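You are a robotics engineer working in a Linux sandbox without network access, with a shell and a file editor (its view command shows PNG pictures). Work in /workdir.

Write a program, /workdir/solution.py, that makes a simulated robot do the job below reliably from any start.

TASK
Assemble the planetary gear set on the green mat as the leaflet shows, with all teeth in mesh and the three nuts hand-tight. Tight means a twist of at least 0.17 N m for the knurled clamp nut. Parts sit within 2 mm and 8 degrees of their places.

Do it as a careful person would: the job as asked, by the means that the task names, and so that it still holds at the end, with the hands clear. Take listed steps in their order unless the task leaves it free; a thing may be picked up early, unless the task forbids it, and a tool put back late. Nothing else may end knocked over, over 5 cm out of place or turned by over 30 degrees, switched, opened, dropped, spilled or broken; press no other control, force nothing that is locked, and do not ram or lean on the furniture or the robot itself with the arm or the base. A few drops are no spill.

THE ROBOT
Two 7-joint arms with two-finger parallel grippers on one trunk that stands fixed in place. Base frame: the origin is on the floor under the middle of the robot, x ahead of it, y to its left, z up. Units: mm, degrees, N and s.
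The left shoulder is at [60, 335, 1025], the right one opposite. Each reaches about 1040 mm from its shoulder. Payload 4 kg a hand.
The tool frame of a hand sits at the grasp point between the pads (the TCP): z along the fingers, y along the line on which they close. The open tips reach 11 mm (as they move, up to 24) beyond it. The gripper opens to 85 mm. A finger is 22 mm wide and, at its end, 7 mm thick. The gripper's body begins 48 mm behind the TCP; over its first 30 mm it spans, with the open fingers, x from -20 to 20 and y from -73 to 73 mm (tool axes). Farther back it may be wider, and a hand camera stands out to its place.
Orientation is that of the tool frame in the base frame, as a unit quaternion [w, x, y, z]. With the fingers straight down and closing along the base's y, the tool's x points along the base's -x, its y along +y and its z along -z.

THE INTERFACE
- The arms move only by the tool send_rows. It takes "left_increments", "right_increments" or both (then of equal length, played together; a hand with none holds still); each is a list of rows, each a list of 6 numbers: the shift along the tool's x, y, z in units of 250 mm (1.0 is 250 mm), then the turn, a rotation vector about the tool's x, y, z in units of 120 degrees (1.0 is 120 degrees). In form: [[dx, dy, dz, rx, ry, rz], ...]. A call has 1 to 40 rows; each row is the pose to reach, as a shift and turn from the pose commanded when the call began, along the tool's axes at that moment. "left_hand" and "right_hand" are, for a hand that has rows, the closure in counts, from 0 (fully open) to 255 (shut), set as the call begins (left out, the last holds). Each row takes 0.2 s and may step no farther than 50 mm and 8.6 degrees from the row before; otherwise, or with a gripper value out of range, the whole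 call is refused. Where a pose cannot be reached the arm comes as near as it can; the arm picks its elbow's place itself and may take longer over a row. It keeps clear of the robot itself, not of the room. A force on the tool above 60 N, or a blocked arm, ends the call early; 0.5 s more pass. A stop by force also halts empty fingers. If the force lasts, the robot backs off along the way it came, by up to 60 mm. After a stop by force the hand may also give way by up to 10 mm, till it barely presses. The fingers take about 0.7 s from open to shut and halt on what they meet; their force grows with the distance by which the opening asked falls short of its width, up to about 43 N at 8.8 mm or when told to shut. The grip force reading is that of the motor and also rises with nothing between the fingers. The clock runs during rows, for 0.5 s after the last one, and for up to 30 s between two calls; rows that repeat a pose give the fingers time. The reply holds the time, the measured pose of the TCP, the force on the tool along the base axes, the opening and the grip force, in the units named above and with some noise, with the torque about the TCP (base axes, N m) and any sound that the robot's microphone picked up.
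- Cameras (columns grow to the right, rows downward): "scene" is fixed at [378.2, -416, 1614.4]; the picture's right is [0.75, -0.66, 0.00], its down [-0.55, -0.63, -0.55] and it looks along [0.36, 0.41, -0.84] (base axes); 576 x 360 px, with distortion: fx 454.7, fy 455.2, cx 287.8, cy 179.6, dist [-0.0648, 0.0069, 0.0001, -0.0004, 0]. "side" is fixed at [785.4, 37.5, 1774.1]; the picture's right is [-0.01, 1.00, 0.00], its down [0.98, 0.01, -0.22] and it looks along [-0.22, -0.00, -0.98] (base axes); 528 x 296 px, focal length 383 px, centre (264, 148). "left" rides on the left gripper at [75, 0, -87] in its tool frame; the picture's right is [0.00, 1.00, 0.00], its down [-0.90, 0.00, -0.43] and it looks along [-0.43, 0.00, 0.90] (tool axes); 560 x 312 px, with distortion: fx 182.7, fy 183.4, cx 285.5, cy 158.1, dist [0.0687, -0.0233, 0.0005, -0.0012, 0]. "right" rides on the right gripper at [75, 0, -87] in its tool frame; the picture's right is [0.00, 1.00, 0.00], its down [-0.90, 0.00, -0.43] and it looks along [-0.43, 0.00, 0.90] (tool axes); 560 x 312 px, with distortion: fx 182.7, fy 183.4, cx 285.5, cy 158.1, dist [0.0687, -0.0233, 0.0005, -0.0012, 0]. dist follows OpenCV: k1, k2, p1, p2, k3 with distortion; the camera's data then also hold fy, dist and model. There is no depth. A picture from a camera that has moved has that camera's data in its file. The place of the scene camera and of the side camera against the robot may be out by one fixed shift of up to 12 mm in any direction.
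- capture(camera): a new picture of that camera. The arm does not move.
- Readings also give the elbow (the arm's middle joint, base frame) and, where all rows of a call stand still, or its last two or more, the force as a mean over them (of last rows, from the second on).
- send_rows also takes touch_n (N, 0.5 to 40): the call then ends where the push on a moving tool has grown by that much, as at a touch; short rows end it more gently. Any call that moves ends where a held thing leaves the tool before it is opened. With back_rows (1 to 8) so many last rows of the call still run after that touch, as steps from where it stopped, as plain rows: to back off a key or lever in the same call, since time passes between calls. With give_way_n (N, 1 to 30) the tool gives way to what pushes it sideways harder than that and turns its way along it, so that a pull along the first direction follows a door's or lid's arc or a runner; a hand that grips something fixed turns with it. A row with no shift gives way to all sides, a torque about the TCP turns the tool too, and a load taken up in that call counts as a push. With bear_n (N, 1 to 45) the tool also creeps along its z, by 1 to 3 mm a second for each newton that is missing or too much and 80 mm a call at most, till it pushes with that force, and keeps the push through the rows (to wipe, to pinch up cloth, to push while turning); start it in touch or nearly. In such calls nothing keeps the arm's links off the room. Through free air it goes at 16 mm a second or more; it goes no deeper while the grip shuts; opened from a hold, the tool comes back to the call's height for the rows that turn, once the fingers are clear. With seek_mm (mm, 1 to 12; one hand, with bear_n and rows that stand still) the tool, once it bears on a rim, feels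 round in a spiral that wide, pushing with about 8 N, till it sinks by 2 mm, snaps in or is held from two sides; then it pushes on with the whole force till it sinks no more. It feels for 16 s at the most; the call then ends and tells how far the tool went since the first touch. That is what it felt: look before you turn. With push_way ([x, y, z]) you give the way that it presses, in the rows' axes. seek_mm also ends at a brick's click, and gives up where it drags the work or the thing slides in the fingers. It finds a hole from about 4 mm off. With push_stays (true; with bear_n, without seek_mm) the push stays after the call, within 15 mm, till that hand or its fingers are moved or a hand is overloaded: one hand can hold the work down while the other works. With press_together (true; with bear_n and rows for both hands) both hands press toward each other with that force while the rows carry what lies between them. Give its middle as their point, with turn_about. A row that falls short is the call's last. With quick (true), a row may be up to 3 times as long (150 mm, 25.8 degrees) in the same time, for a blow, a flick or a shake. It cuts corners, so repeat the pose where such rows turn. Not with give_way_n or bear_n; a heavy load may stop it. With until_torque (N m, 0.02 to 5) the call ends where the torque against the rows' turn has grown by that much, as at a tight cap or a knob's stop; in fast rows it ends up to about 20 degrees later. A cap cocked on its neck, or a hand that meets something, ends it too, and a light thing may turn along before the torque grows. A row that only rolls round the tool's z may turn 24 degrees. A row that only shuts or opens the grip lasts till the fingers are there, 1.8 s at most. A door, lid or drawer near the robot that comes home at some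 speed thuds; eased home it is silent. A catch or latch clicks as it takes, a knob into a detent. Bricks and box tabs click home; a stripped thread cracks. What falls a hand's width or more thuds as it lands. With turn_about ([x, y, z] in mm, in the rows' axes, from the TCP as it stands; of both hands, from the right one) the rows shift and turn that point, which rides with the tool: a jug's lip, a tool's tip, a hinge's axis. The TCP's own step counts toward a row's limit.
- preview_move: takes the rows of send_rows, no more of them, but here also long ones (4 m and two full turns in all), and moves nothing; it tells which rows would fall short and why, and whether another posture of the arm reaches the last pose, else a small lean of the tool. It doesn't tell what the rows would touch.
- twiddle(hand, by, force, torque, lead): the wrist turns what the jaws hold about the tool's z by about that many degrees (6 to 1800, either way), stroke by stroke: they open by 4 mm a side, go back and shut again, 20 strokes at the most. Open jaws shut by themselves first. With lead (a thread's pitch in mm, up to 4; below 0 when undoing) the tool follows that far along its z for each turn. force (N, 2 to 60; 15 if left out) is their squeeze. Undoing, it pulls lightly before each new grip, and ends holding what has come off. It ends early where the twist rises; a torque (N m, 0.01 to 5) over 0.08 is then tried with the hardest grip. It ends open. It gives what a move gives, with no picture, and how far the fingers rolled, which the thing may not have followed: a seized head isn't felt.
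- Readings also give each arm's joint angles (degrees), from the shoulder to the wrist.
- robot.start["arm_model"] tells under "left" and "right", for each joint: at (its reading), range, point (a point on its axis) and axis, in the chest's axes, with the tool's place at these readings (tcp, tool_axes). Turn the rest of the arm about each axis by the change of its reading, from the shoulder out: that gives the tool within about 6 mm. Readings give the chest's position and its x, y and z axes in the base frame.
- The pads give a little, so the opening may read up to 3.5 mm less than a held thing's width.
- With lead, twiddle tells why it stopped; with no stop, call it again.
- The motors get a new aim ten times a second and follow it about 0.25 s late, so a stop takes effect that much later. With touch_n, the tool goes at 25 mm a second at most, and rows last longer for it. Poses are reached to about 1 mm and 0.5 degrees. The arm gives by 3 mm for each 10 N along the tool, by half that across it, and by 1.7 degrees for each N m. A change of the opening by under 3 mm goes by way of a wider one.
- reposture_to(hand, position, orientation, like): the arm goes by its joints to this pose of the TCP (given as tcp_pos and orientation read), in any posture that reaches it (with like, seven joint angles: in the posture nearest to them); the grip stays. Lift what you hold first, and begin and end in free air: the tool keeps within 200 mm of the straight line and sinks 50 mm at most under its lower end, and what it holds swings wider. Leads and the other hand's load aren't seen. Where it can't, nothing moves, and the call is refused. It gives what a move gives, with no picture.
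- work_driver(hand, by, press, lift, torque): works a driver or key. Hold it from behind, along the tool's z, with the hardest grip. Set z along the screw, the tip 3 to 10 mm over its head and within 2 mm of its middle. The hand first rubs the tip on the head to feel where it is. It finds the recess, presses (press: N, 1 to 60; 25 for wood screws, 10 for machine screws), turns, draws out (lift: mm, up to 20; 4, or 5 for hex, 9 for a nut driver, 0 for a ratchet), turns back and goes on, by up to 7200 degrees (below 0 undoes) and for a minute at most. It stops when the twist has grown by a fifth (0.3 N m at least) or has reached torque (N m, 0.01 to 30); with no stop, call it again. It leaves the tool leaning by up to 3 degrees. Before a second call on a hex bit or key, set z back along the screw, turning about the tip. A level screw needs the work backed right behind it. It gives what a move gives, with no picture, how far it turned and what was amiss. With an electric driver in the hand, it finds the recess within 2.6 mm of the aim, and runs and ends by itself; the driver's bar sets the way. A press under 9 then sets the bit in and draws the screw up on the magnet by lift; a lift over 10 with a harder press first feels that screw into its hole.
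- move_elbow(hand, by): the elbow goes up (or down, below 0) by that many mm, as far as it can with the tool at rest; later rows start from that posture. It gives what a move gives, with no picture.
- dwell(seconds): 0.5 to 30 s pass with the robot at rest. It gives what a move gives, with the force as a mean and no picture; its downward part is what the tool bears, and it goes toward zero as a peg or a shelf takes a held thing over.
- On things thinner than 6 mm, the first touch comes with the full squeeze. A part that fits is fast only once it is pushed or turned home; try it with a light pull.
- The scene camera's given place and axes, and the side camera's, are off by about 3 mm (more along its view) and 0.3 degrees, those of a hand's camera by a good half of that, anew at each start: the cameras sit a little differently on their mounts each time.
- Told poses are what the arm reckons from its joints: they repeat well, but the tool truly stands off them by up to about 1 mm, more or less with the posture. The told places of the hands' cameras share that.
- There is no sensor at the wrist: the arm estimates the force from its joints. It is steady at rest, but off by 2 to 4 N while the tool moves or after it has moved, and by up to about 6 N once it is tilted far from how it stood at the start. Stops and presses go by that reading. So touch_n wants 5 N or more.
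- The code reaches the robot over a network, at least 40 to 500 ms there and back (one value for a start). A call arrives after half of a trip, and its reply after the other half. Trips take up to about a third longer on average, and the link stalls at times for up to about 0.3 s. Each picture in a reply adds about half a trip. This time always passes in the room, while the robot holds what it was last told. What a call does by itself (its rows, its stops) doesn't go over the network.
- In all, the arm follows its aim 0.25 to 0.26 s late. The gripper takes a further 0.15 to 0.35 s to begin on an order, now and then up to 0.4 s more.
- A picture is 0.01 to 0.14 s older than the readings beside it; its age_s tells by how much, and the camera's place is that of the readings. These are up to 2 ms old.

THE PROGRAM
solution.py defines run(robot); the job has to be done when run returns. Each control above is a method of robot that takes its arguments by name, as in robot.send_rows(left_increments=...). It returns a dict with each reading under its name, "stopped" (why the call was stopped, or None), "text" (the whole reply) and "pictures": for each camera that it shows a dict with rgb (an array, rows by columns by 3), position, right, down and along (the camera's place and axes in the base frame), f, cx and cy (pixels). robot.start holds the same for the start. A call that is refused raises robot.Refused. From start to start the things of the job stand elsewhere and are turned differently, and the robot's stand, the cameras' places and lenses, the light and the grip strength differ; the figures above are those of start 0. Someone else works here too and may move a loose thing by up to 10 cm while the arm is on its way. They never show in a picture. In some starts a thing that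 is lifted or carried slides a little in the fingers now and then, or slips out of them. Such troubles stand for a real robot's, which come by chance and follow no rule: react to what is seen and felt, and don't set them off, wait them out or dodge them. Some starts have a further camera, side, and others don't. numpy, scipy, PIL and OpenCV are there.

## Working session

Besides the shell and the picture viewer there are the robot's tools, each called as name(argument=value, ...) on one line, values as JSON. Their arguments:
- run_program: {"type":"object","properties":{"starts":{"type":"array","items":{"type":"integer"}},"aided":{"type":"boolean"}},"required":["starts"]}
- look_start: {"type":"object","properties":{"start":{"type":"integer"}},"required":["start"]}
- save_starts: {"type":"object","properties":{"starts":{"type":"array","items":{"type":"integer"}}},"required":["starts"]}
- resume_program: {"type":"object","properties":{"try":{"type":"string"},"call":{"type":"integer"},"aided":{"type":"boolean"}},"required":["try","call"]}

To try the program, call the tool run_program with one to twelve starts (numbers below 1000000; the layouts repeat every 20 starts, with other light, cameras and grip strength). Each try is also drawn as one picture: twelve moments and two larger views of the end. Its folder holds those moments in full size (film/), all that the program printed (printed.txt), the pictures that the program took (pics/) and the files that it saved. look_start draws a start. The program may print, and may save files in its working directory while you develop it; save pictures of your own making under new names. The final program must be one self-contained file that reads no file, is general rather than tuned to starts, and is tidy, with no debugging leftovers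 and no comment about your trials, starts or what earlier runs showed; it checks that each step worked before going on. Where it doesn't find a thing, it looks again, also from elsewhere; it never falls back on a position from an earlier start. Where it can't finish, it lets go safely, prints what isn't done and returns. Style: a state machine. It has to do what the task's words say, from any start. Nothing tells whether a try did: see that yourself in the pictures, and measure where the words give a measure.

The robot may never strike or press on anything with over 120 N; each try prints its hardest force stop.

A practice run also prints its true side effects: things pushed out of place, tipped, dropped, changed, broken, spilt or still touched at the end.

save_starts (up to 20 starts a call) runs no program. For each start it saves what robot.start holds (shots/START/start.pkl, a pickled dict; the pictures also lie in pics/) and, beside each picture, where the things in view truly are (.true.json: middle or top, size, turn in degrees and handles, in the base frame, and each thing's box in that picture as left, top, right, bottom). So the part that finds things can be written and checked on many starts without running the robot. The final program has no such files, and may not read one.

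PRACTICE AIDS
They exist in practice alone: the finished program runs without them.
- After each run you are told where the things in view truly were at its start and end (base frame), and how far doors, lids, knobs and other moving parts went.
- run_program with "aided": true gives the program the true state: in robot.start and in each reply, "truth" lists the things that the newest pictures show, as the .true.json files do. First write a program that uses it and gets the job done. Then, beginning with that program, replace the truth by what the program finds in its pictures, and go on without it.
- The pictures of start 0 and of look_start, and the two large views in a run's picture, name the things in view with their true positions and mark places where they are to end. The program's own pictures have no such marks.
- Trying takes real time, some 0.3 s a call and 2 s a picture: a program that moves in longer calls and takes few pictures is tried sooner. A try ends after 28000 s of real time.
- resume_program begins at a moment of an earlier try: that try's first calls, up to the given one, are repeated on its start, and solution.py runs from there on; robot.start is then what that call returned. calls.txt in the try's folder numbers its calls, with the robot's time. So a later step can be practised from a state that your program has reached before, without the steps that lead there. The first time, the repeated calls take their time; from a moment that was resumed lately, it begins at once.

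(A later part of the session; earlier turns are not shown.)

View /workdir/runs/002_start3/pics/000_scene.png

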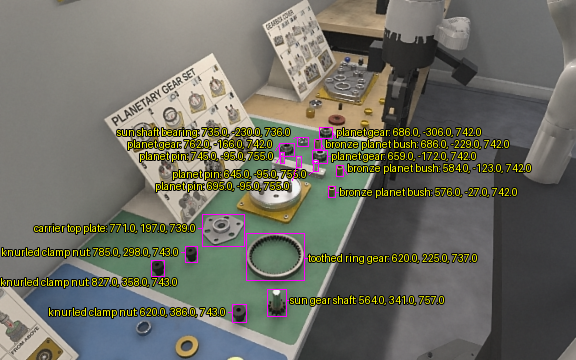

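```bash
cd /workdir; ls -R runs | head -30; cat > geo.py <<'EOF'
import numpy as np, cv2, pickle, json
from PIL import Image
def cam_R(p): 
    R=np.array([p['right'],p['down'],p['along']],float)
    u,_,vt=np.linalg.svd(R); return u@vt
def cam_K(p): return np.array([[p['f'],0,p['cx']],[0,p.get('fy',p['f']),p['cy']],[0,0,1.]])
def project(p,X):
    X=np.asarray(X,float); c=(X-np.asarray(p['position']))@cam_R(p).T
    x=c[...,0]/c[...,2]; y=c[...,1]/c[...,2]
    k1,k2,p1,p2,k3=p.get('dist',[0]*5)
    r2=x*x+y*y; g=1+k1*r2+k2*r2*r2+k3*r2**3
    xd=x*g+2*p1*x*y+p2*(r2+2*x*x); yd=y*g+p1*(r2+2*y*y)+2*p2*x*y
    return np.stack([p['f']*xd+p['cx'],p.get('fy',p['f'])*yd+p['cy']],-1)
def ray(p,uv):
    n=cv2.undistortPointsIter(np.asarray(uv,float).reshape(-1,1,2),cam_K(p),np.asarray(p.get('dist',[0]*5),float),None,None,(3,50,1e-9)).reshape(-1,2)
    d=np.c_[n,np.ones(len(n))]@cam_R(p); return d/np.linalg.norm(d,axis=1,keepdims=True)
def on_z(p,uv,z):
    d=ray(p,uv); o=np.asarray(p['position']); return o+d*((z-o[2])/d[:,2])[:,None]
def tri(obs):
    A=np.zeros((3,3));b=np.zeros(3)
    for p,uv in obs:
        d=ray(p,uv)[0];M=np.eye(3)-np.outer(d,d);A+=M;b+=M@np.asarray(p['position'])
    return np.linalg.solve(A,b)
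def load(path):
    p=json.load(open(path.replace('.png','.json'))); p['rgb']=np.array(Image.open(path).convert('RGB')); return p
EOF
python3 -c "
from geo import *
a=load('shots/0/pics/000_scene.png'); b=load('shots/0/pics/000_side.png'); c=load('shots/1/pics/000_scene.png')
print(on_z(a,[[738/3,310/3],[1092/3,615/3],[1250/3,485/3]],730))
print(on_z(b,[[582/3,778/3],[1064/3,774/3],[428/3,399/3],[1190/3,402/3],[720/3,535/3],[900/3,695/3]],730))
print(tri([(a,[1306/3,276/3]),(c,[774-576,57])]))
print(on_z(b,[[808/3,612/3]],752))
"

```

```text
runs:
002_start3

runs/002_start3:
pics

runs/002_start3/pics:
000_left.json
000_left.png
000_right.json
000_right.png
000_scene.json
000_scene.png
000_side.json
000_side.png
[[ 833.53126457  269.87612578  730.        ]
 [ 842.87354087 -145.24666066  730.        ]
 [1025.32334128 -146.28370623  730.        ]]
[[ 848.96463796 -145.52823974  730.        ]
 [ 843.12829027  275.55329144  730.        ]
 [ 507.49159291 -305.97291683  730.        ]
 [ 506.20377843  409.3984165   730.        ]
 [ 634.5170169   -29.22663578  730.        ]
 [ 776.50624515  133.23157606  730.        ]]
[ 982.95238197 -146.86672535  997.82459514]
[[705.64039415  51.13907375 752.        ]]
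```

```bash
cd /workdir; cat > mot.py <<'EOF'
import numpy as np
from scipy.spatial.transform import Rotation as Rot
DOWN=np.diag([-1.,1.,-1.])
def quat_R(q): return Rot.from_quat([q[1],q[2],q[3],q[0]]).as_matrix()
def Rz(a): return Rot.from_euler('z',a,degrees=True).as_matrix()
def Ry(a): return Rot.from_euler('y',a,degrees=True).as_matrix()
class Arm:
    def __init__(s,robot,side):
        s.robot=robot;s.side=side;s.read(robot.start)
    def read(s,r):
        s.r=r;s.p=np.array(r[s.side+'_tcp_pos'],float);s.R=quat_R(r[s.side+'_orientation'])
        s.F=np.array(r[s.side+'_ft_force']);s.w=r[s.side+'_grip_width']
    def rows(s,p,R,step=40,turn=8):
        d=s.R.T@(np.array(p,float)-s.p); v=Rot.from_matrix(s.R.T@R).as_rotvec(degrees=True)
        n=int(max(1,np.ceil(np.linalg.norm(d)/step),np.ceil(np.linalg.norm(v)/turn)))
        return [list(np.r_[d/250,v/120]*(i+1)/n) for i in range(n)]
    def send(s,rows,hand=None,**k):
        a={s.side+'_increments':rows}
        if hand is not None:a[s.side+'_hand']=int(hand)
        r=s.robot.send_rows(**a,**k);s.read(r);return r
    def go(s,p,R=None,hand=None,step=40,hold=1,**k):
        rows=s.rows(p,s.R if R is None else R,step);return s.send(rows+[rows[-1]]*hold,hand,**k)
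    def pic(s):
        return s.robot.capture(camera=s.side)['pictures'][s.side]
EOF
cat mot.py > solution.py; cat >> solution.py <<'EOF'
def run(robot):
    L=Arm(robot,'left')
    print(robot.start.get('truth'))
    n=np.array([-.88,0,.476]); up=np.array([.476,0,.88]); c=np.array([910,62,864.])
    R=Ry(-36)@DOWN
    first=True
    for v,y in [(70,200),(70,70),(70,-60),(0,-60),(0,70),(0,200),(-60,200),(-60,70),(-60,-60)]:
        cam=c+up*v+n*150; cam[1]=y
        r=L.go(cam-R@np.array([75,0,-87.]),R,hand=0)
        if first: print(r['text'],list(r['pictures'])); first=False
        print(L.p,cam-R@np.array([75,0,-87.]))
        L.pic()
    L.go([700,50,950],DOWN); L.pic()
    L.go([700,50,830],DOWN); L.pic()
    L.go([640,50,830],DOWN); L.pic()
    L.go([760,208,800],DOWN); L.pic()
    L.go([620,225,800],DOWN); L.pic()
    L.go([680,401,820],DOWN); L.pic()
    L.go([614,355,790],DOWN); L.pic()
    L.go([614,355,900],DOWN)
    L.go([695,-95,900],DOWN)
    L.go([695,-95,810],DOWN); L.pic()
    L.go([676,-188,790],DOWN); L.pic()
    L.go([785,-248,780],DOWN); L.pic()
    L.go([785,-248,900],DOWN)
    print(L.r.get('truth'))
EOF
```

```text
(no output)
```

run_program(starts=[0], aided=true)

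```text
start 0: the program ran to its end; ended at 57 s after 41 calls; force stops 0; side effects: none; picture: runs/003_start0/film.png
truly, at the start (base frame, mm): toothed ring gear middle [620.0, 225.0, 737.0], turned -128.0 degrees; planet pin middle [645.0, -95.0, 755.0], turned 137.0 degrees; bronze planet bush middle [581.0, -43.0, 742.0], turned -151.0 degrees; planet gear middle [676.0, -188.0, 742.0], turned 94.0 degrees; planet pin middle [695.0, -95.0, 755.0], turned -13.0 degrees; bronze planet bush middle [693.0, -313.0, 742.0], turned 144.0 degrees; planet gear middle [670.0, -257.0, 742.0], turned -11.0 degrees; planet pin middle [745.0, -95.0, 755.0], turned 85.0 degrees; bronze planet bush middle [543.0, 36.0, 742.0], turned -176.0 degrees; planet gear middle [757.0, -185.0, 742.0], turned 154.0 degrees; sun gear shaft middle [680.0, 401.0, 757.0], turned 67.0 degrees; carrier top plate middle [766.0, 208.0, 739.0], turned -164.0 degrees; sun shaft bearing middle [785.0, -248.0, 736.0], turned -161.0 degrees; knurled clamp nut middle [614.0, 355.0, 743.0], turned -14.0 degrees; knurled clamp nut middle [851.0, 331.0, 743.0], turned 10.0 degrees; knurled clamp nut middle [777.0, 379.0, 743.0], turned 31.0 degrees
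truly, at the end (base frame, mm): toothed ring gear middle [620.0, 225.0, 737.0], turned -128.0 degrees; planet pin middle [645.0, -95.0, 755.0], turned 137.0 degrees; bronze planet bush middle [581.0, -43.0, 742.0], turned -151.0 degrees; planet gear middle [676.0, -188.0, 742.0], turned 94.0 degrees; planet pin middle [695.0, -95.0, 755.0], turned -13.0 degrees; bronze planet bush middle [693.0, -313.0, 742.0], turned 144.0 degrees; planet gear middle [670.0, -257.0, 742.0], turned -11.0 degrees; planet pin middle [745.0, -95.0, 755.0], turned 85.0 degrees; bronze planet bush middle [543.0, 36.0, 742.0], turned -176.0 degrees; planet gear middle [757.0, -185.0, 742.0], turned 154.0 degrees; sun gear shaft middle [680.0, 401.0, 757.0], turned 67.0 degrees; carrier top plate middle [766.0, 208.0, 739.0], turned -164.0 degrees; sun shaft bearing middle [785.0, -248.0, 736.0], turned -161.0 degrees; knurled clamp nut middle [614.0, 355.0, 743.0], turned -14.0 degrees; knurled clamp nut middle [851.0, 331.0, 743.0], turned 10.0 degrees; knurled clamp nut middle [777.0, 379.0, 743.0], turned 31.0 degrees
1.1 200.4 856.6] [861.25359153 200.         856.29941541]
[862.1  70.1 855.8] [861.25359153  70.         856.29941541]
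[860.6 -59.7 856.3] [861.25359153 -60.         856.29941541]
[{'name': 'toothed ring gear', 'centre': [620.0, 225.0, 737.0], 'size': [123.0, 124.0, 14.0], 'yaw': -128.0, 'tilt': 0, 'foot_top_z': [730.0, 744.0]}, {'name': 'planet pin', 'centre': [645.0, -95.0, 755.0], 'size': [12.0, 12.0, 42.0], 'yaw': 137.0, 'tilt': 0, 'foot_top_z': [734.0, 776.0]}, {'name': 'bronze planet bush', 'centre': [581.0, -43.0, 742.0], 'size': [18.0, 18.0, 24.0], 'yaw': -151.0, 'tilt': 0, 'foot_top_z': [730.0, 754.0]}, {'name': 'planet gear', 'centre': [676.0, -188.0, 742.0], 'size': [41.0, 41.0, 24.0], 'yaw': 94.0, 'tilt': 0, 'foot_top_z': [730.0, 754.0]}, {'name': 'planet pin', 'centre': [695.0, -95.0, 755.0], 'size': [12.0, 12.0, 42.0], 'yaw': -13.0, 'tilt': 0, 'foot_top_z': [734.0, 776.0]}, {'name': 'bronze planet bush', 'centre': [693.0, -313.0, 742.0], 'size': [18.0, 18.0, 24.0], 'yaw': 144.0, 'tilt': 0, 'foot_top_z': [730.0, 754.0]}, {'name': 'planet gear', 'centre': [670.0, -257.0, 742.0], 'size': [41.0, 41.0, 24.0], 'yaw': -11.0, 'tilt': 0, 'foot_top_z': [730.0, 754.0]}, {'name': 'planet pin', 'centre': [745.0, -95.0, 755.0], 'size': [12.0, 12.0, 42.0], 'yaw': 85.0, 'tilt': 0, 'foot_top_z': [734.0, 776.0]}, {'name': 'bronze planet bush', 'centre': [543.0, 36.0, 742.0], 'size': [18.0, 18.0, 24.0], 'yaw': -176.0, 'tilt': 0, 'foot_top_z': [730.0, 754.0]}, {'name': 'planet gear', 'centre': [757.0, -185.0, 742.0], 'size': [41.0, 41.0, 24.0], 'yaw': 154.0, 'tilt': 0, 'foot_top_z': [730.0, 754.0]}, {'name': 'sun gear shaft', 'centre': [680.0, 401.0, 757.0], 'size': [34.0, 34.0, 54.0], 'yaw': 67.0, 'tilt': 0, 'foot_top_z': [730.0, 784.0]}, {'name': 'carrier top plate', 'centre': [766.0, 208.0, 739.0], 'size': [94.0, 99.0, 18.0], 'yaw': -164.0, 'tilt': 0, 'foot_top_z': [730.0, 748.0]}, {'name':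 'sun shaft bearing', 'centre': [785.0, -248.0, 736.0], 'size': [32.0, 32.0, 13.0], 'yaw': -161.0, 'tilt': 0, 'foot_top_z': [730.0, 743.0]}, {'name': 'knurled clamp nut', 'centre': [614.0, 355.0, 743.0], 'size': [25.0, 25.0, 26.0], 'yaw': -14.0, 'tilt': 0, 'foot_top_z': [730.0, 756.0]}, {'name': 'knurled clamp nut', 'centre': [851.0, 331.0, 743.0], 'size': [25.0, 25.0, 26.0], 'yaw': 10.0, 'tilt': 0, 'foot_top_z': [730.0, 756.0]}, {'name': 'knurled clamp nut', 'centre': [777.0, 379.0, 743.0], 'size': [25.0, 25.0, 26.0], 'yaw': 31.0, 'tilt': 0, 'foot_top_z': [730.0, 756.0]}]
```

```bash
cd /workdir; ls runs/003_start0 runs/003_start0/pics; cut -c1-400 runs/003_start0/printed.txt | sed -n 2,40p; head -20 runs/003_start0/calls.txt | cut -c1-200; cat > mont.py <<'EOF'
import sys
from PIL import Image
out=sys.argv[1]; cols=int(sys.argv[2]); sc=float(sys.argv[3]); fs=sys.argv[4:]
crop=None
if ',' in fs[0] and not fs[0].endswith('png'): crop=tuple(map(int,fs[0].split(','))); fs=fs[1:]
ims=[Image.open(f).convert('RGB') for f in fs]
if crop: ims=[i.crop(crop) for i in ims]
ims=[i.resize((int(i.width*sc),int(i.height*sc)),Image.LANCZOS) for i in ims]
w=max(i.width for i in ims);h=max(i.height for i in ims)
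W=Image.new('RGB',(w*cols,h*((len(ims)+cols-1)//cols)))
for k,i in enumerate(ims): W.paste(i,((k%cols)*w,(k//cols)*h))
W.save(out)
EOF
python3 mont.py v/a.png 3 1.6 100,0,460,260 $(ls runs/003_start0/pics/*left.png | grep -v 000_ | head -9)
```

```text
runs/003_start0:
calls.txt
film
film.png
pics
printed.txt
solution.py

runs/003_start0/pics:
000_left.json
000_left.png
000_right.json
000_right.png
000_scene.json
000_scene.png
000_side.json
000_side.png
002_left.json
002_left.png
005_left.json
005_left.png
007_left.json
007_left.png
009_left.json
009_left.png
012_left.json
012_left.png
014_left.json
014_left.png
016_left.json
016_left.png
019_left.json
019_left.png
022_left.json
022_left.png
025_left.json
025_left.png
027_left.json
027_left.png
029_left.json
029_left.png
032_left.json
032_left.png
034_left.json
034_left.png
037_left.json
037_left.png
039_left.json
039_left.png
044_left.json
044_left.png
046_left.json
046_left.png
048_left.json
048_left.png
time_s: 3.7
left_tcp_pos: [922.4, 200.1, 970.7]
left_orientation: [0.309, 0.0, 0.951, -0.001]
left_ft_force: [-0.4, -0.3, 0.2]
left_ft_torque: [-0.09, 0.13, 0.31]
left_grip_width: 85.1
left_finger_force: 0.0
left_joint angles: [5.9, 66.2, -29.6, 22.6, 38.2, 59.5, 160.4]
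left_elbow: [441.9, 296.9, 1198.1]
right_tcp_pos: [398.5, -229.0, 1106.8]
right_orientation: [0.001, 0.002, 1.0, 0.001]
right_ft_force: [0.2, 0.2, 0.1]
right_ft_torque: [0.16, 0.01, -0.07]
right_grip_width: 85.1
right_finger_force: 0.0
right_joint angles: [-40.8, 18.0, -76.6, 88.1, 17.5, 87.6, 143.9]
right_elbow: [148.1, -418.9, 1427.1]
left joints allow a turn about the tool's z of: [10.0, -340.0]
chest position: [-0.0, 0.2, 1024.8]
chest axes: [[1.0, 0.0, 0.0], [0.0, 1.0, 0.0], [0.0, 0.0, 1.0]] []
[922.4 200.1 970.7] [923.13359153 200.         970.69941541]
[921.8 124.9 970.1] [923.13359153  70.         970.69941541]
[920.1 112.8 970.1] [923.13359153 -60.         970.69941541]
[909.8  67.9 952.5] [889.81359153 -60.         909.09941541]
[890.2  69.6 910.7] [889.81359153  70.         909.09941541]
[889.6 200.3 908.4] [889.81359153 200.         909.09941541]
[861.1 200.4 856.6] [861.25359153 200.         856.29941541]
[862.1  70.1 855.8] [861.25359153  70.         856.29941541]
[860.6 -59.7 856.3] [861.25359153 -60.         856.29941541]
[{'name': 'toothed ring gear', 'centre': [620.0, 225.0, 737.0], 'size': [123.0, 124.0, 14.0], 'yaw': -128.0, 'tilt': 0, 'foot_top_z': [730.0, 744.0]}, {'name': 'planet pin', 'centre': [645.0, -95.0, 755.0], 'size': [12.0, 12.0, 42.0], 'yaw': 137.0, 'tilt': 0, 'foot_top_z': [734.0, 776.0]}, {'name': 'bronze planet bush', 'centre': [581.0, -43.0, 742.0], 'size': [18.0, 18.0, 24.0], 'yaw': -151.0, 't
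1 3.7 s send_rows
2 4.0 s capture
3 5.7 s send_rows
4 6.0 s capture
5 7.3 s send_rows
6 7.8 s capture
7 9.9 s send_rows
8 10.2 s capture
9 12.7 s send_rows
10 13.0 s capture
11 15.7 s send_rows
12 16.0 s capture
13 17.5 s send_rows
14 17.9 s capture
15 20.6 s send_rows
16 20.9 s capture
17 23.9 s send_rows
18 24.2 s capture
19 29.7 s send_rows
20 30.0 s capture
```

View /workdir/v/a.png

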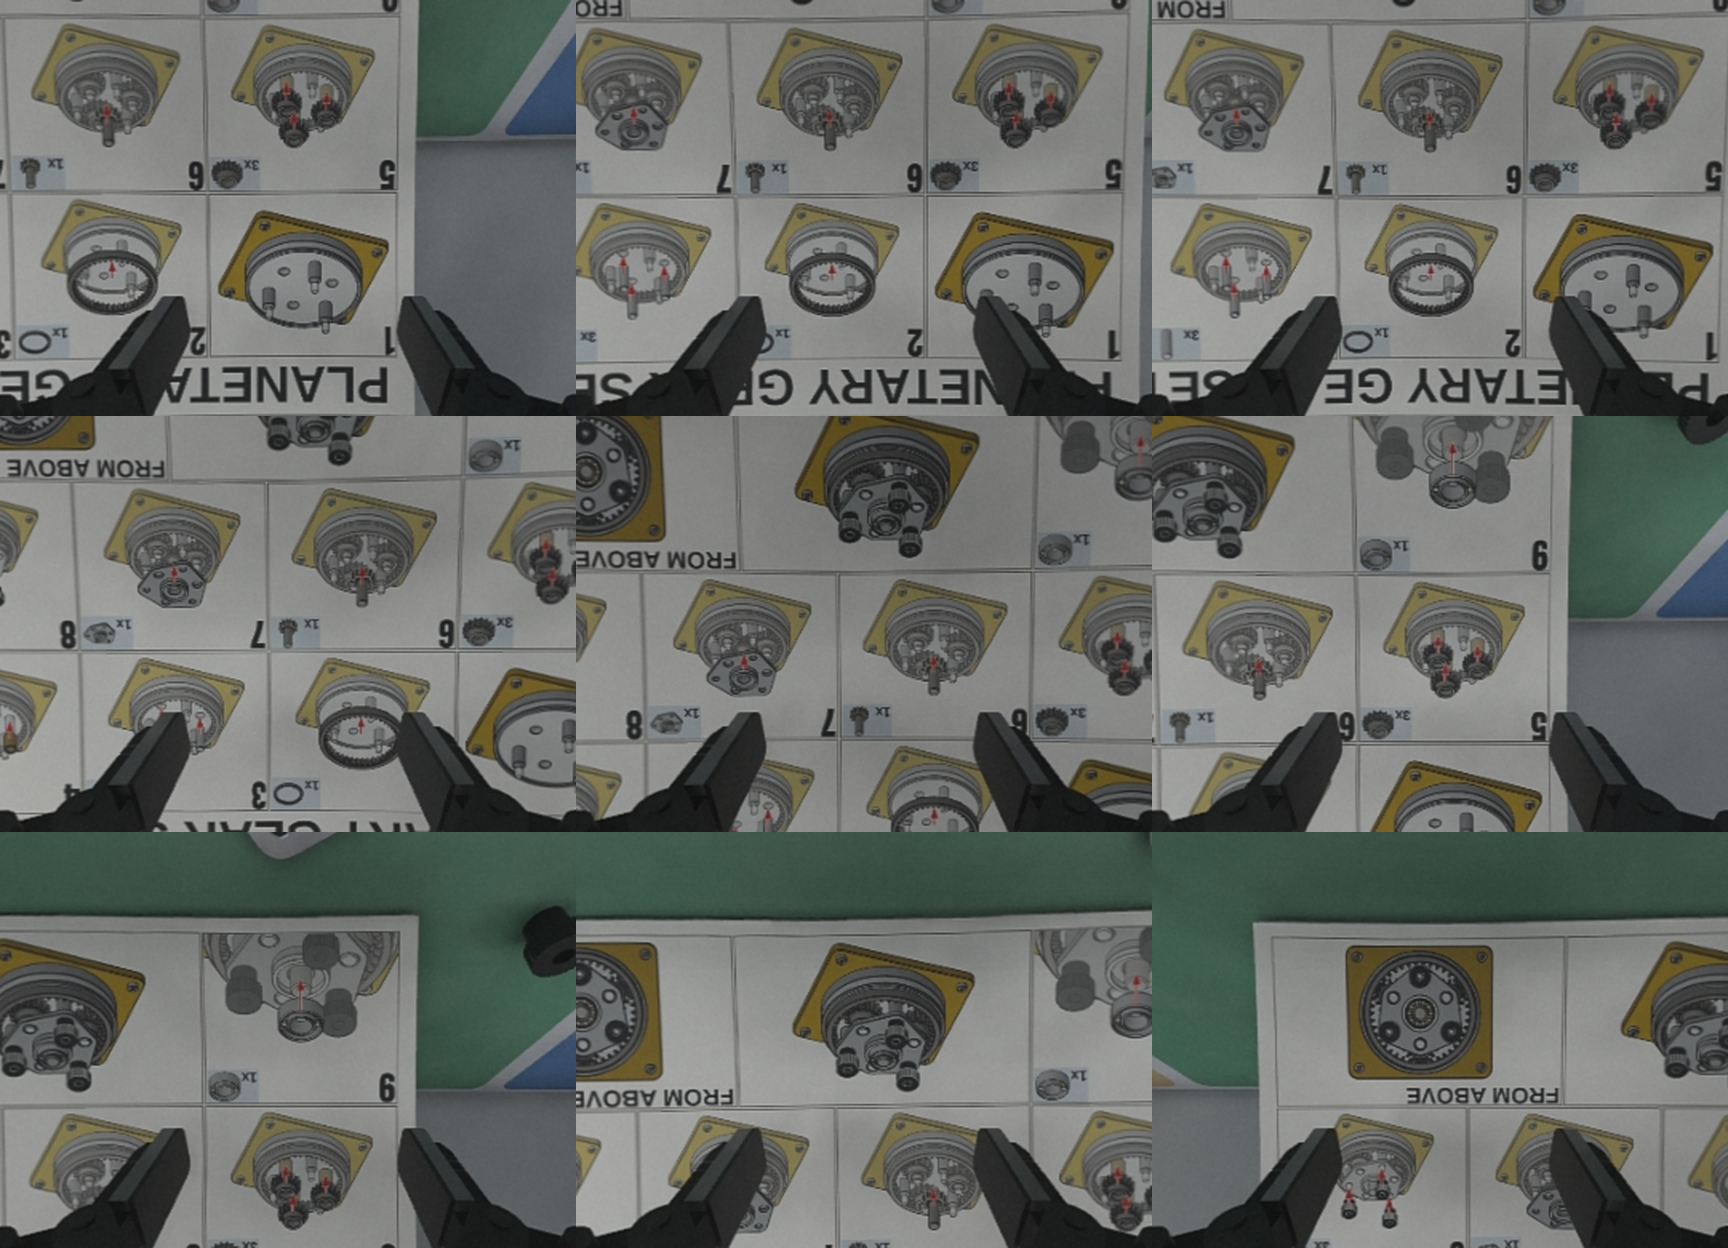

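```bash
cd /workdir; python3 - <<'EOF'
from PIL import Image, ImageOps
import numpy as np
import glob
fs=sorted(glob.glob('runs/003_start0/pics/*left.png'))[1:]
W=Image.new('RGB',(1680,1500))
for k,(i,box) in enumerate([(0,(100,0,380,250)),(1,(90,0,370,250)),(6,(100,50,380,300)),(8,(150,50,430,300))]):
    im=Image.open(fs[i]).crop(box).rotate(180).resize((840,750),Image.LANCZOS)
    im=Image.fromarray(np.clip(np.array(im)*1.7,0,255).astype('uint8'))
    W.paste(im,((k%2)*840,(k//2)*750))
W.save('v/a.png')
EOF
python3 mont.py v/b.png 3 2 140,0,420,230 $(ls runs/003_start0/pics/*left.png | tail -9)
```

```text
(no output)
```

View /workdir/v/a.png

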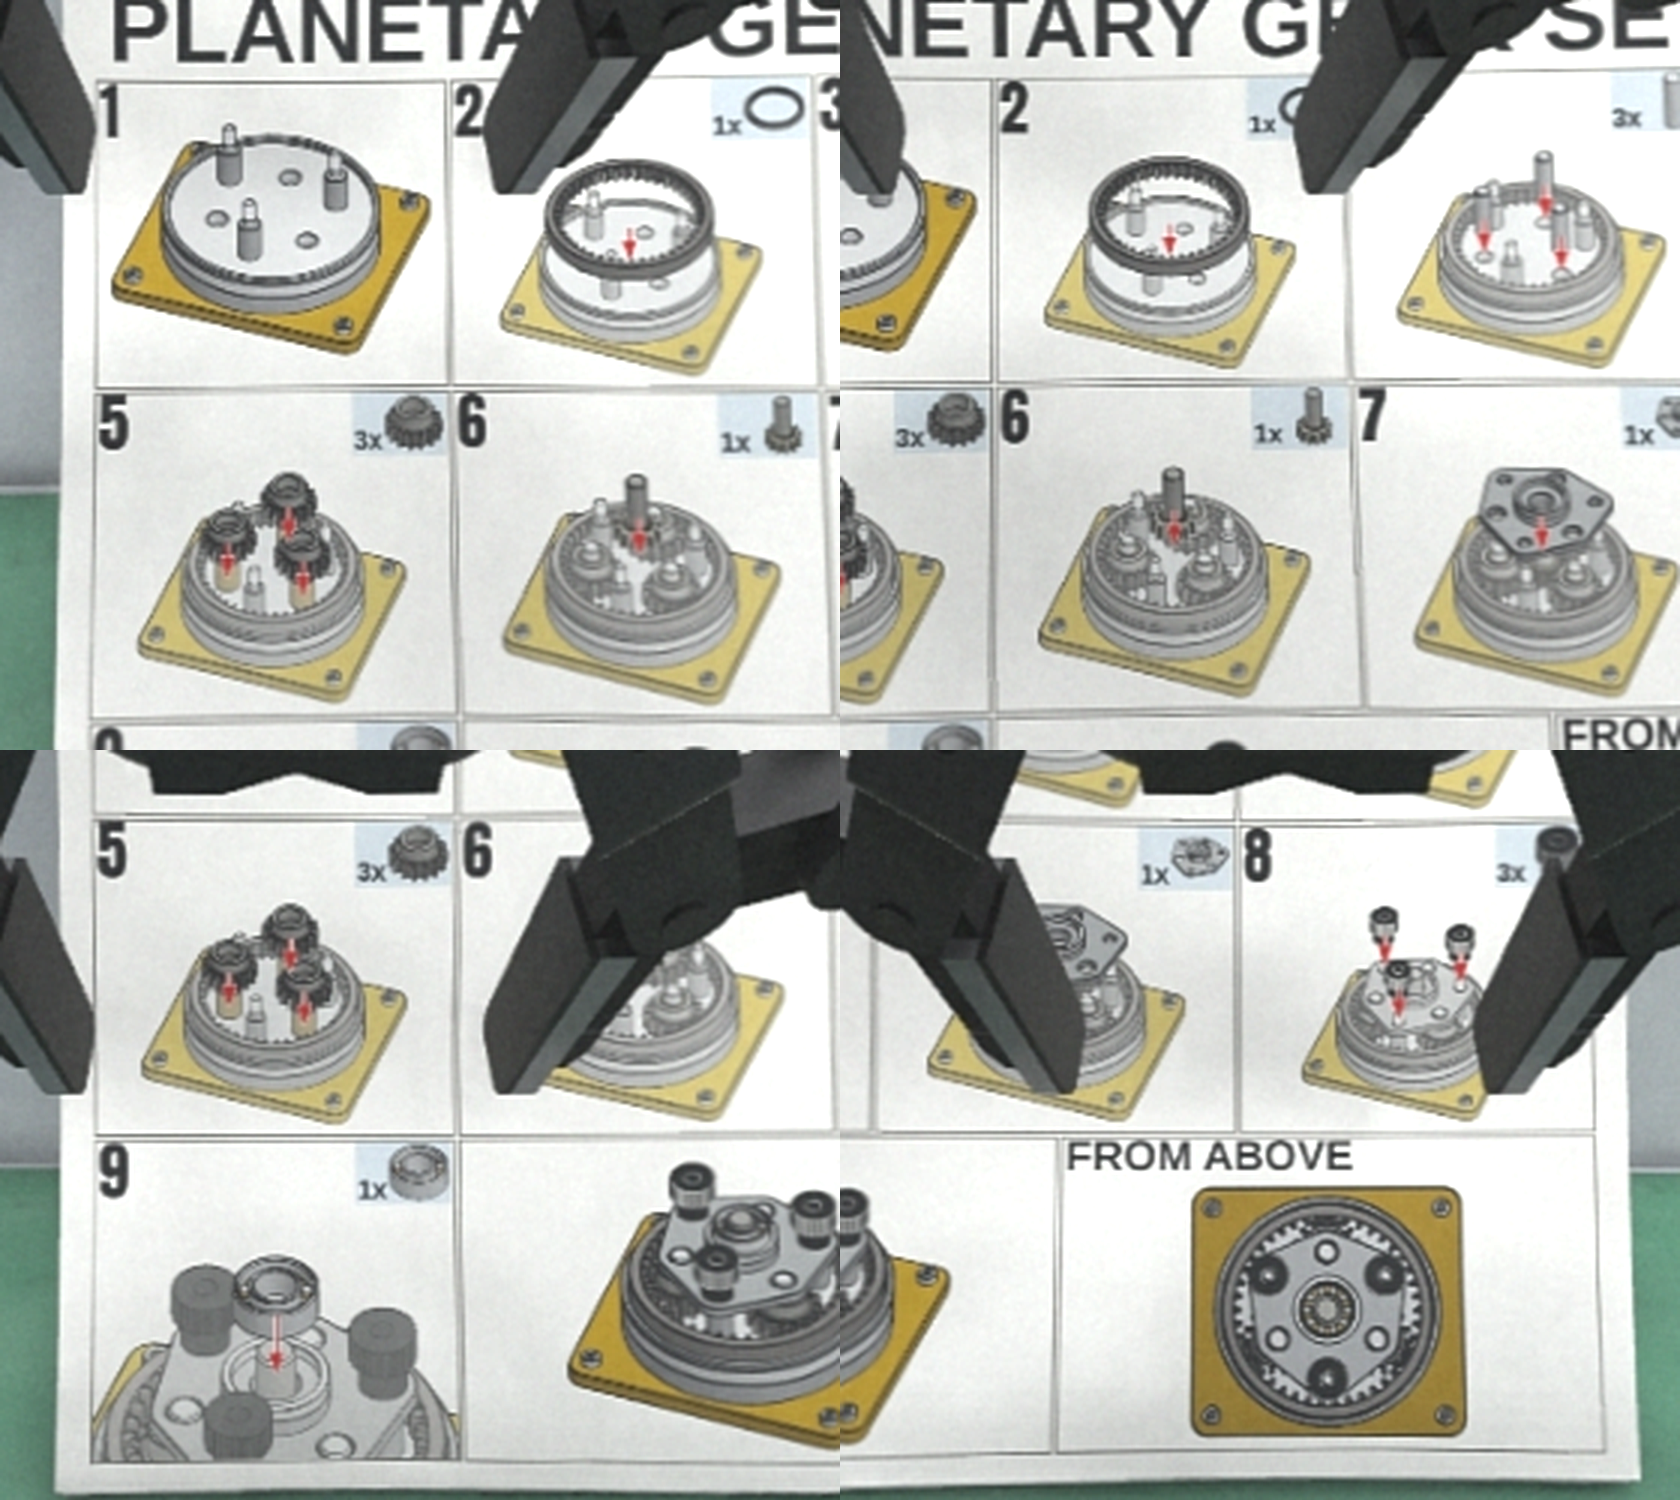

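View /workdir/v/b.png

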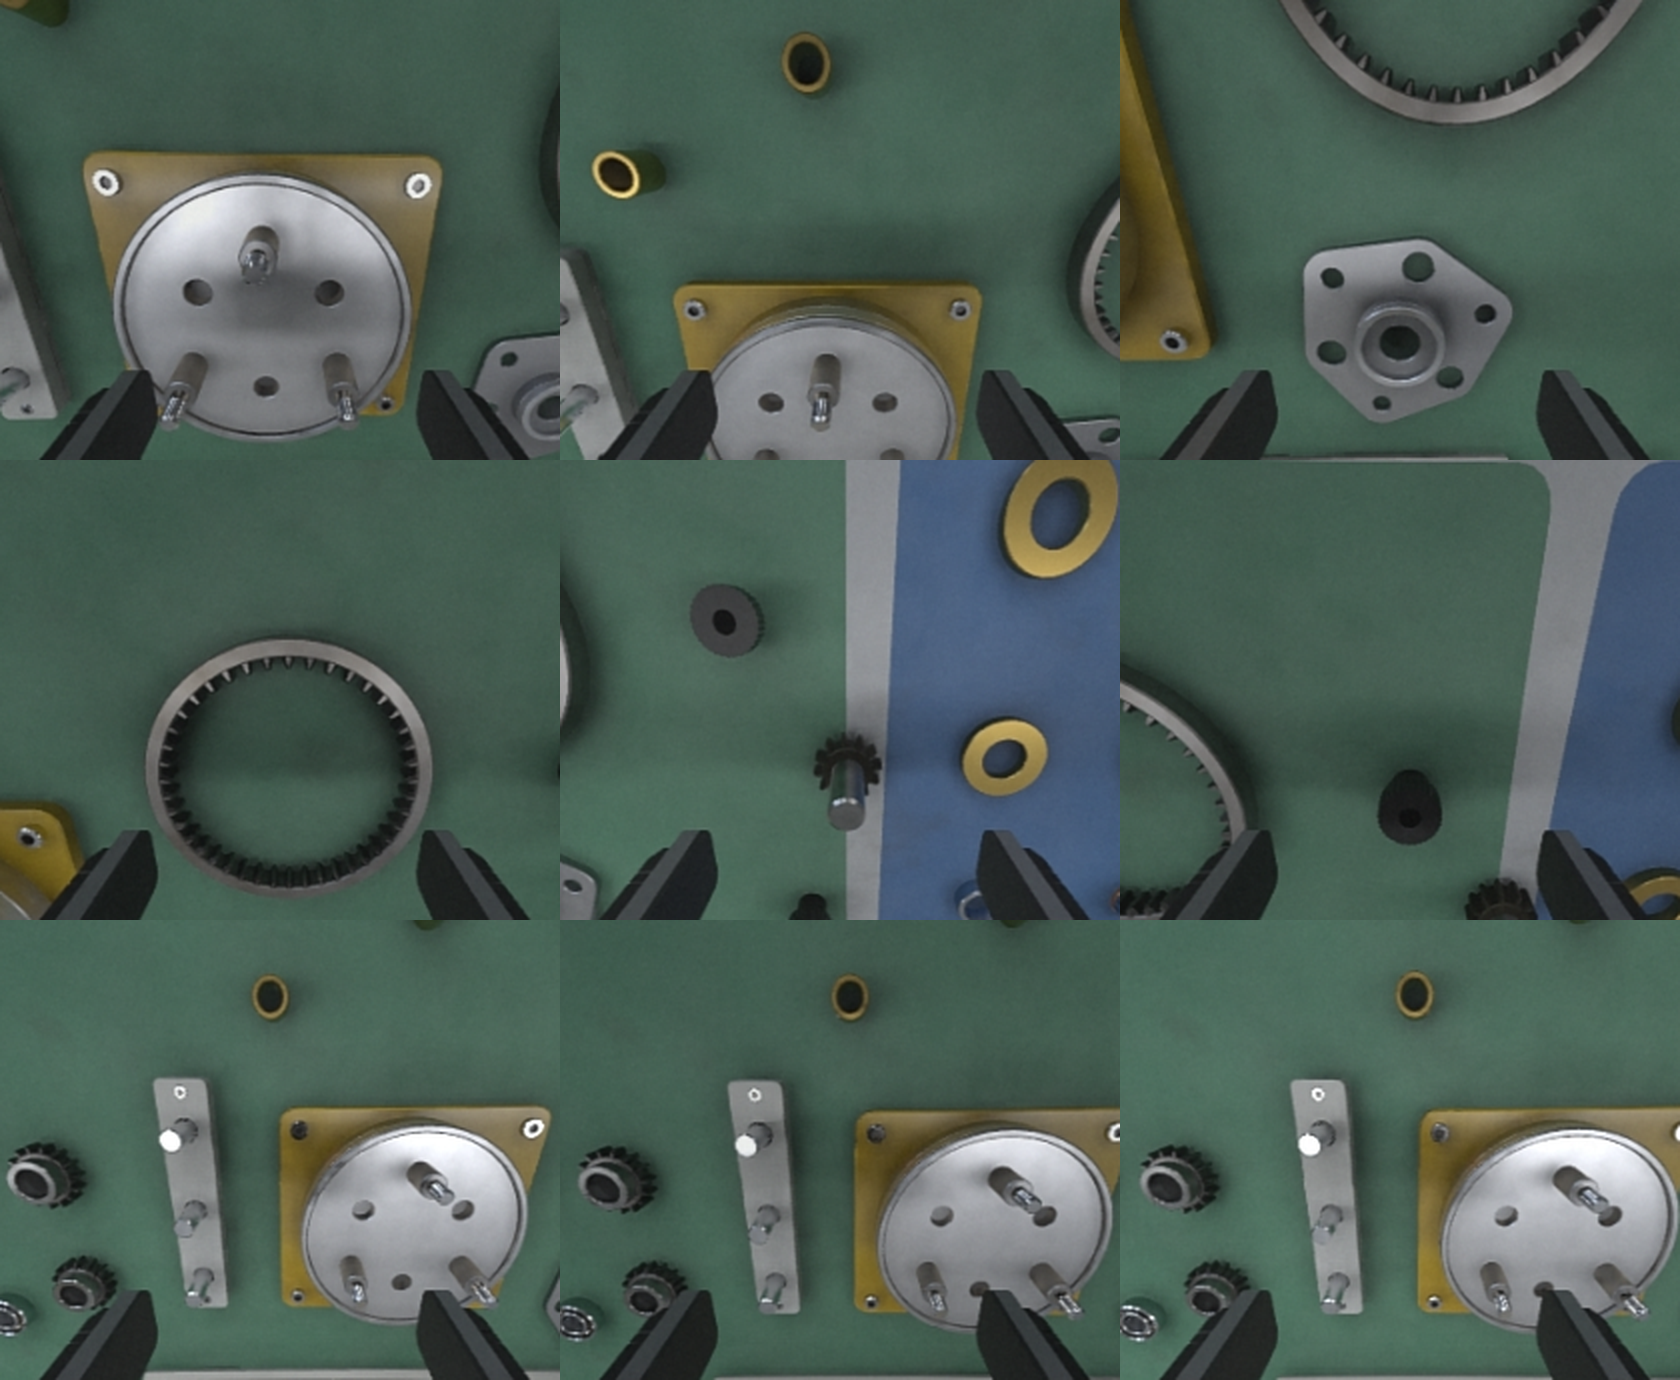

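```bash
cd /workdir; cat >> geo.py <<'EOF'
def rect(p,c,z,half,res=0.2,img=None):
    """picture of plane z around c; columns = +y, rows = +x"""
    g=np.arange(-half,half+res/2,res); Y,X=np.meshgrid(g+c[1],g+c[0])
    uv=project(p,np.stack([X,Y,np.full_like(X,z)],-1)).astype(np.float32)
    return cv2.remap(p['rgb'] if img is None else img,uv[...,0],uv[...,1],cv2.INTER_CUBIC)
def zoom(p,box,sc,gain=1.0):
    x0,y0,x1,y1=box
    M=np.array([[1/sc,0,x0],[0,1/sc,y0]],float)
    im=cv2.warpAffine(p['rgb'],M,(int((x1-x0)*sc),int((y1-y0)*sc)),flags=cv2.INTER_CUBIC|cv2.WARP_INVERSE_MAP)
    return np.clip(im*gain,0,255).astype(np.uint8)
def circ(c,r,z,n=90):
    a=np.linspace(0,2*np.pi,n,endpoint=False); return np.c_[c[0]+r*np.cos(a),c[1]+r*np.sin(a),np.full(n,z)]
def draw(im,p,box,sc,X,col=(255,0,0),rad=1):
    for u,v in (project(p,X).reshape(-1,2)-box[:2])*sc:
        if abs(u)<1e4 and abs(v)<1e4: cv2.circle(im,(int(round(u)),int(round(v))),rad,col,-1)
def save(name,ims,cols=None):
    if isinstance(ims,np.ndarray): ims=[ims]
    cols=cols or len(ims); h=max(i.shape[0] for i in ims); w=max(i.shape[1] for i in ims)
    W=np.zeros((h*((len(ims)+cols-1)//cols),w*cols,3),np.uint8)
    for k,i in enumerate(ims):
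        if i.ndim==2: i=np.dstack([i]*3)
        W[(k//cols)*h:(k//cols)*h+i.shape[0],(k%cols)*w:(k%cols)*w+i.shape[1]]=i
    Image.fromarray(W).save(name)
EOF
python3 - <<'EOF'
from geo import *
import glob
fs=sorted(glob.glob('runs/003_start0/pics/*left.png'))[10:]
P=[load(f) for f in fs]
for f,p in zip(fs,P): print(f,p['position'])
save('v/a.png',[zoom(P[1],(180,70,370,230),5,1.2),zoom(P[8],(270,80,430,215),5,1.2),zoom(P[2],(190,130,370,230),5,1.2),zoom(P[3],(220,105,350,220),7,1.3)],2)
EOF
```

```text
runs/003_start0/pics/025_left.png [625.1, 50.6, 1036.1]
runs/003_start0/pics/027_left.png [626.7, 48.5, 918.0]
runs/003_start0/pics/029_left.png [565.4, 49.8, 917.3]
runs/003_start0/pics/032_left.png [684.8, 208.1, 886.5]
runs/003_start0/pics/034_left.png [545.8, 223.5, 887.5]
runs/003_start0/pics/037_left.png [605.8, 400.1, 906.5]
runs/003_start0/pics/039_left.png [539.7, 353.6, 877.1]
runs/003_start0/pics/044_left.png [604.5, -33.2, 970.9]
runs/003_start0/pics/046_left.png [602.5, -42.3, 964.0]
runs/003_start0/pics/048_left.png [602.7, -43.8, 962.5]
```

View /workdir/v/a.png

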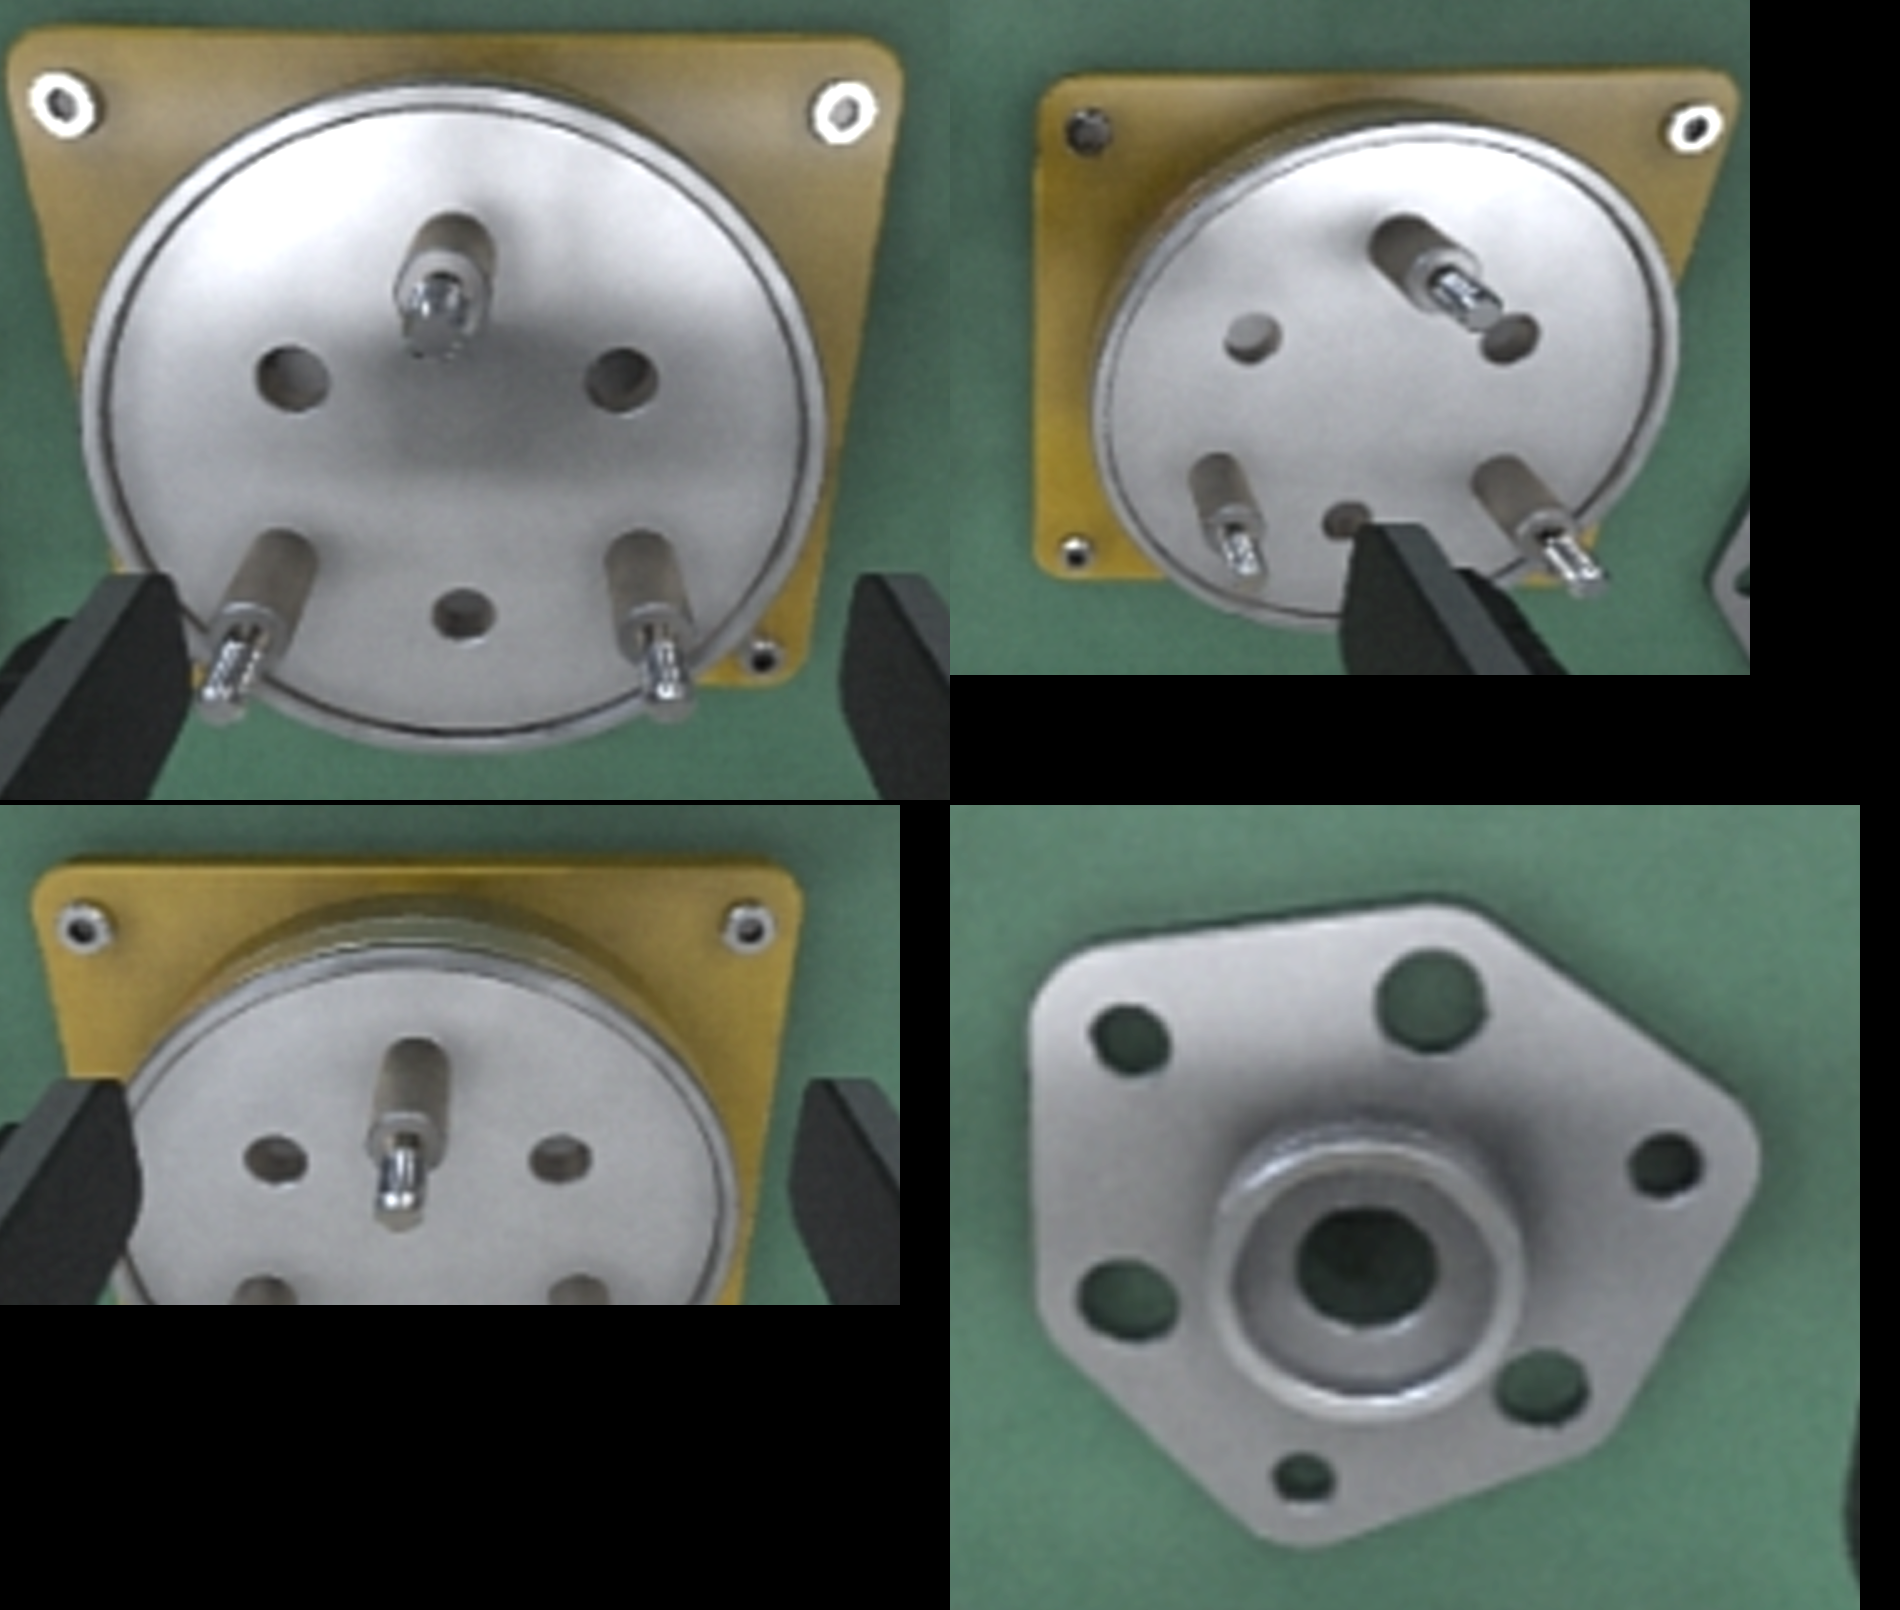

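```bash
cd /workdir; python3 - <<'EOF'
from geo import *
import glob
np.set_printoptions(precision=1,suppress=True)
fs=sorted(glob.glob('runs/003_start0/pics/*left.png'))[10:]
P=[load(f) for f in fs]
a=lambda u,v:(P[1],(180+u/5,70+v/5)); b=lambda u,v:(P[8],(270+(u-950)/5,80+v/5)); c=lambda u,v:(P[2],(190+u/5,130+(v-805)/5))
print('holes',tri([a(292,378),b(1253,338),c(276,1159)]),tri([a(621,379),b(1510,338),c(560,1159)]),tri([a(463,614),b(1347,521)]))
print('tops',tri([a(436,335),b(1485,316),c(400,1212)]),tri([a(223,703),b(1249,575)]),tri([a(668,700),b(1587,585)]))
print('sh',tri([a(441,290),b(1443,280),c(406,1143)]),tri([a(247,630),b(1235,527)]),tri([a(657,630),b(1547,535)]))
print('screws',tri([a(63,104),b(1088,133),c(83,929)]),tri([a(843,112),b(1695,128),c(750,929)]))
z=762
ims=[rect(P[i],(700,50),z,85,0.2) for i in (1,8)]
ims+=[rect(P[3],(766,208),735,60,0.15),rect(P[4],(620,225),744,68,0.16)]
save('v/a.png',ims,2)
EOF
```

```text
holes [686.4   7.9 765.3] [686.3  66.4 765.6] [736.9  37.  765.7]
tops [664.   37.8 807. ] [724.1   2.6 805.5] [724.   71.5 806.3]
sh [663.3  37.1 790.3] [722.1   2.4 790.3] [723.9  72.2 788.7]
screws [643.4 -31.  745.7] [643.5 105.3 746.1]
```

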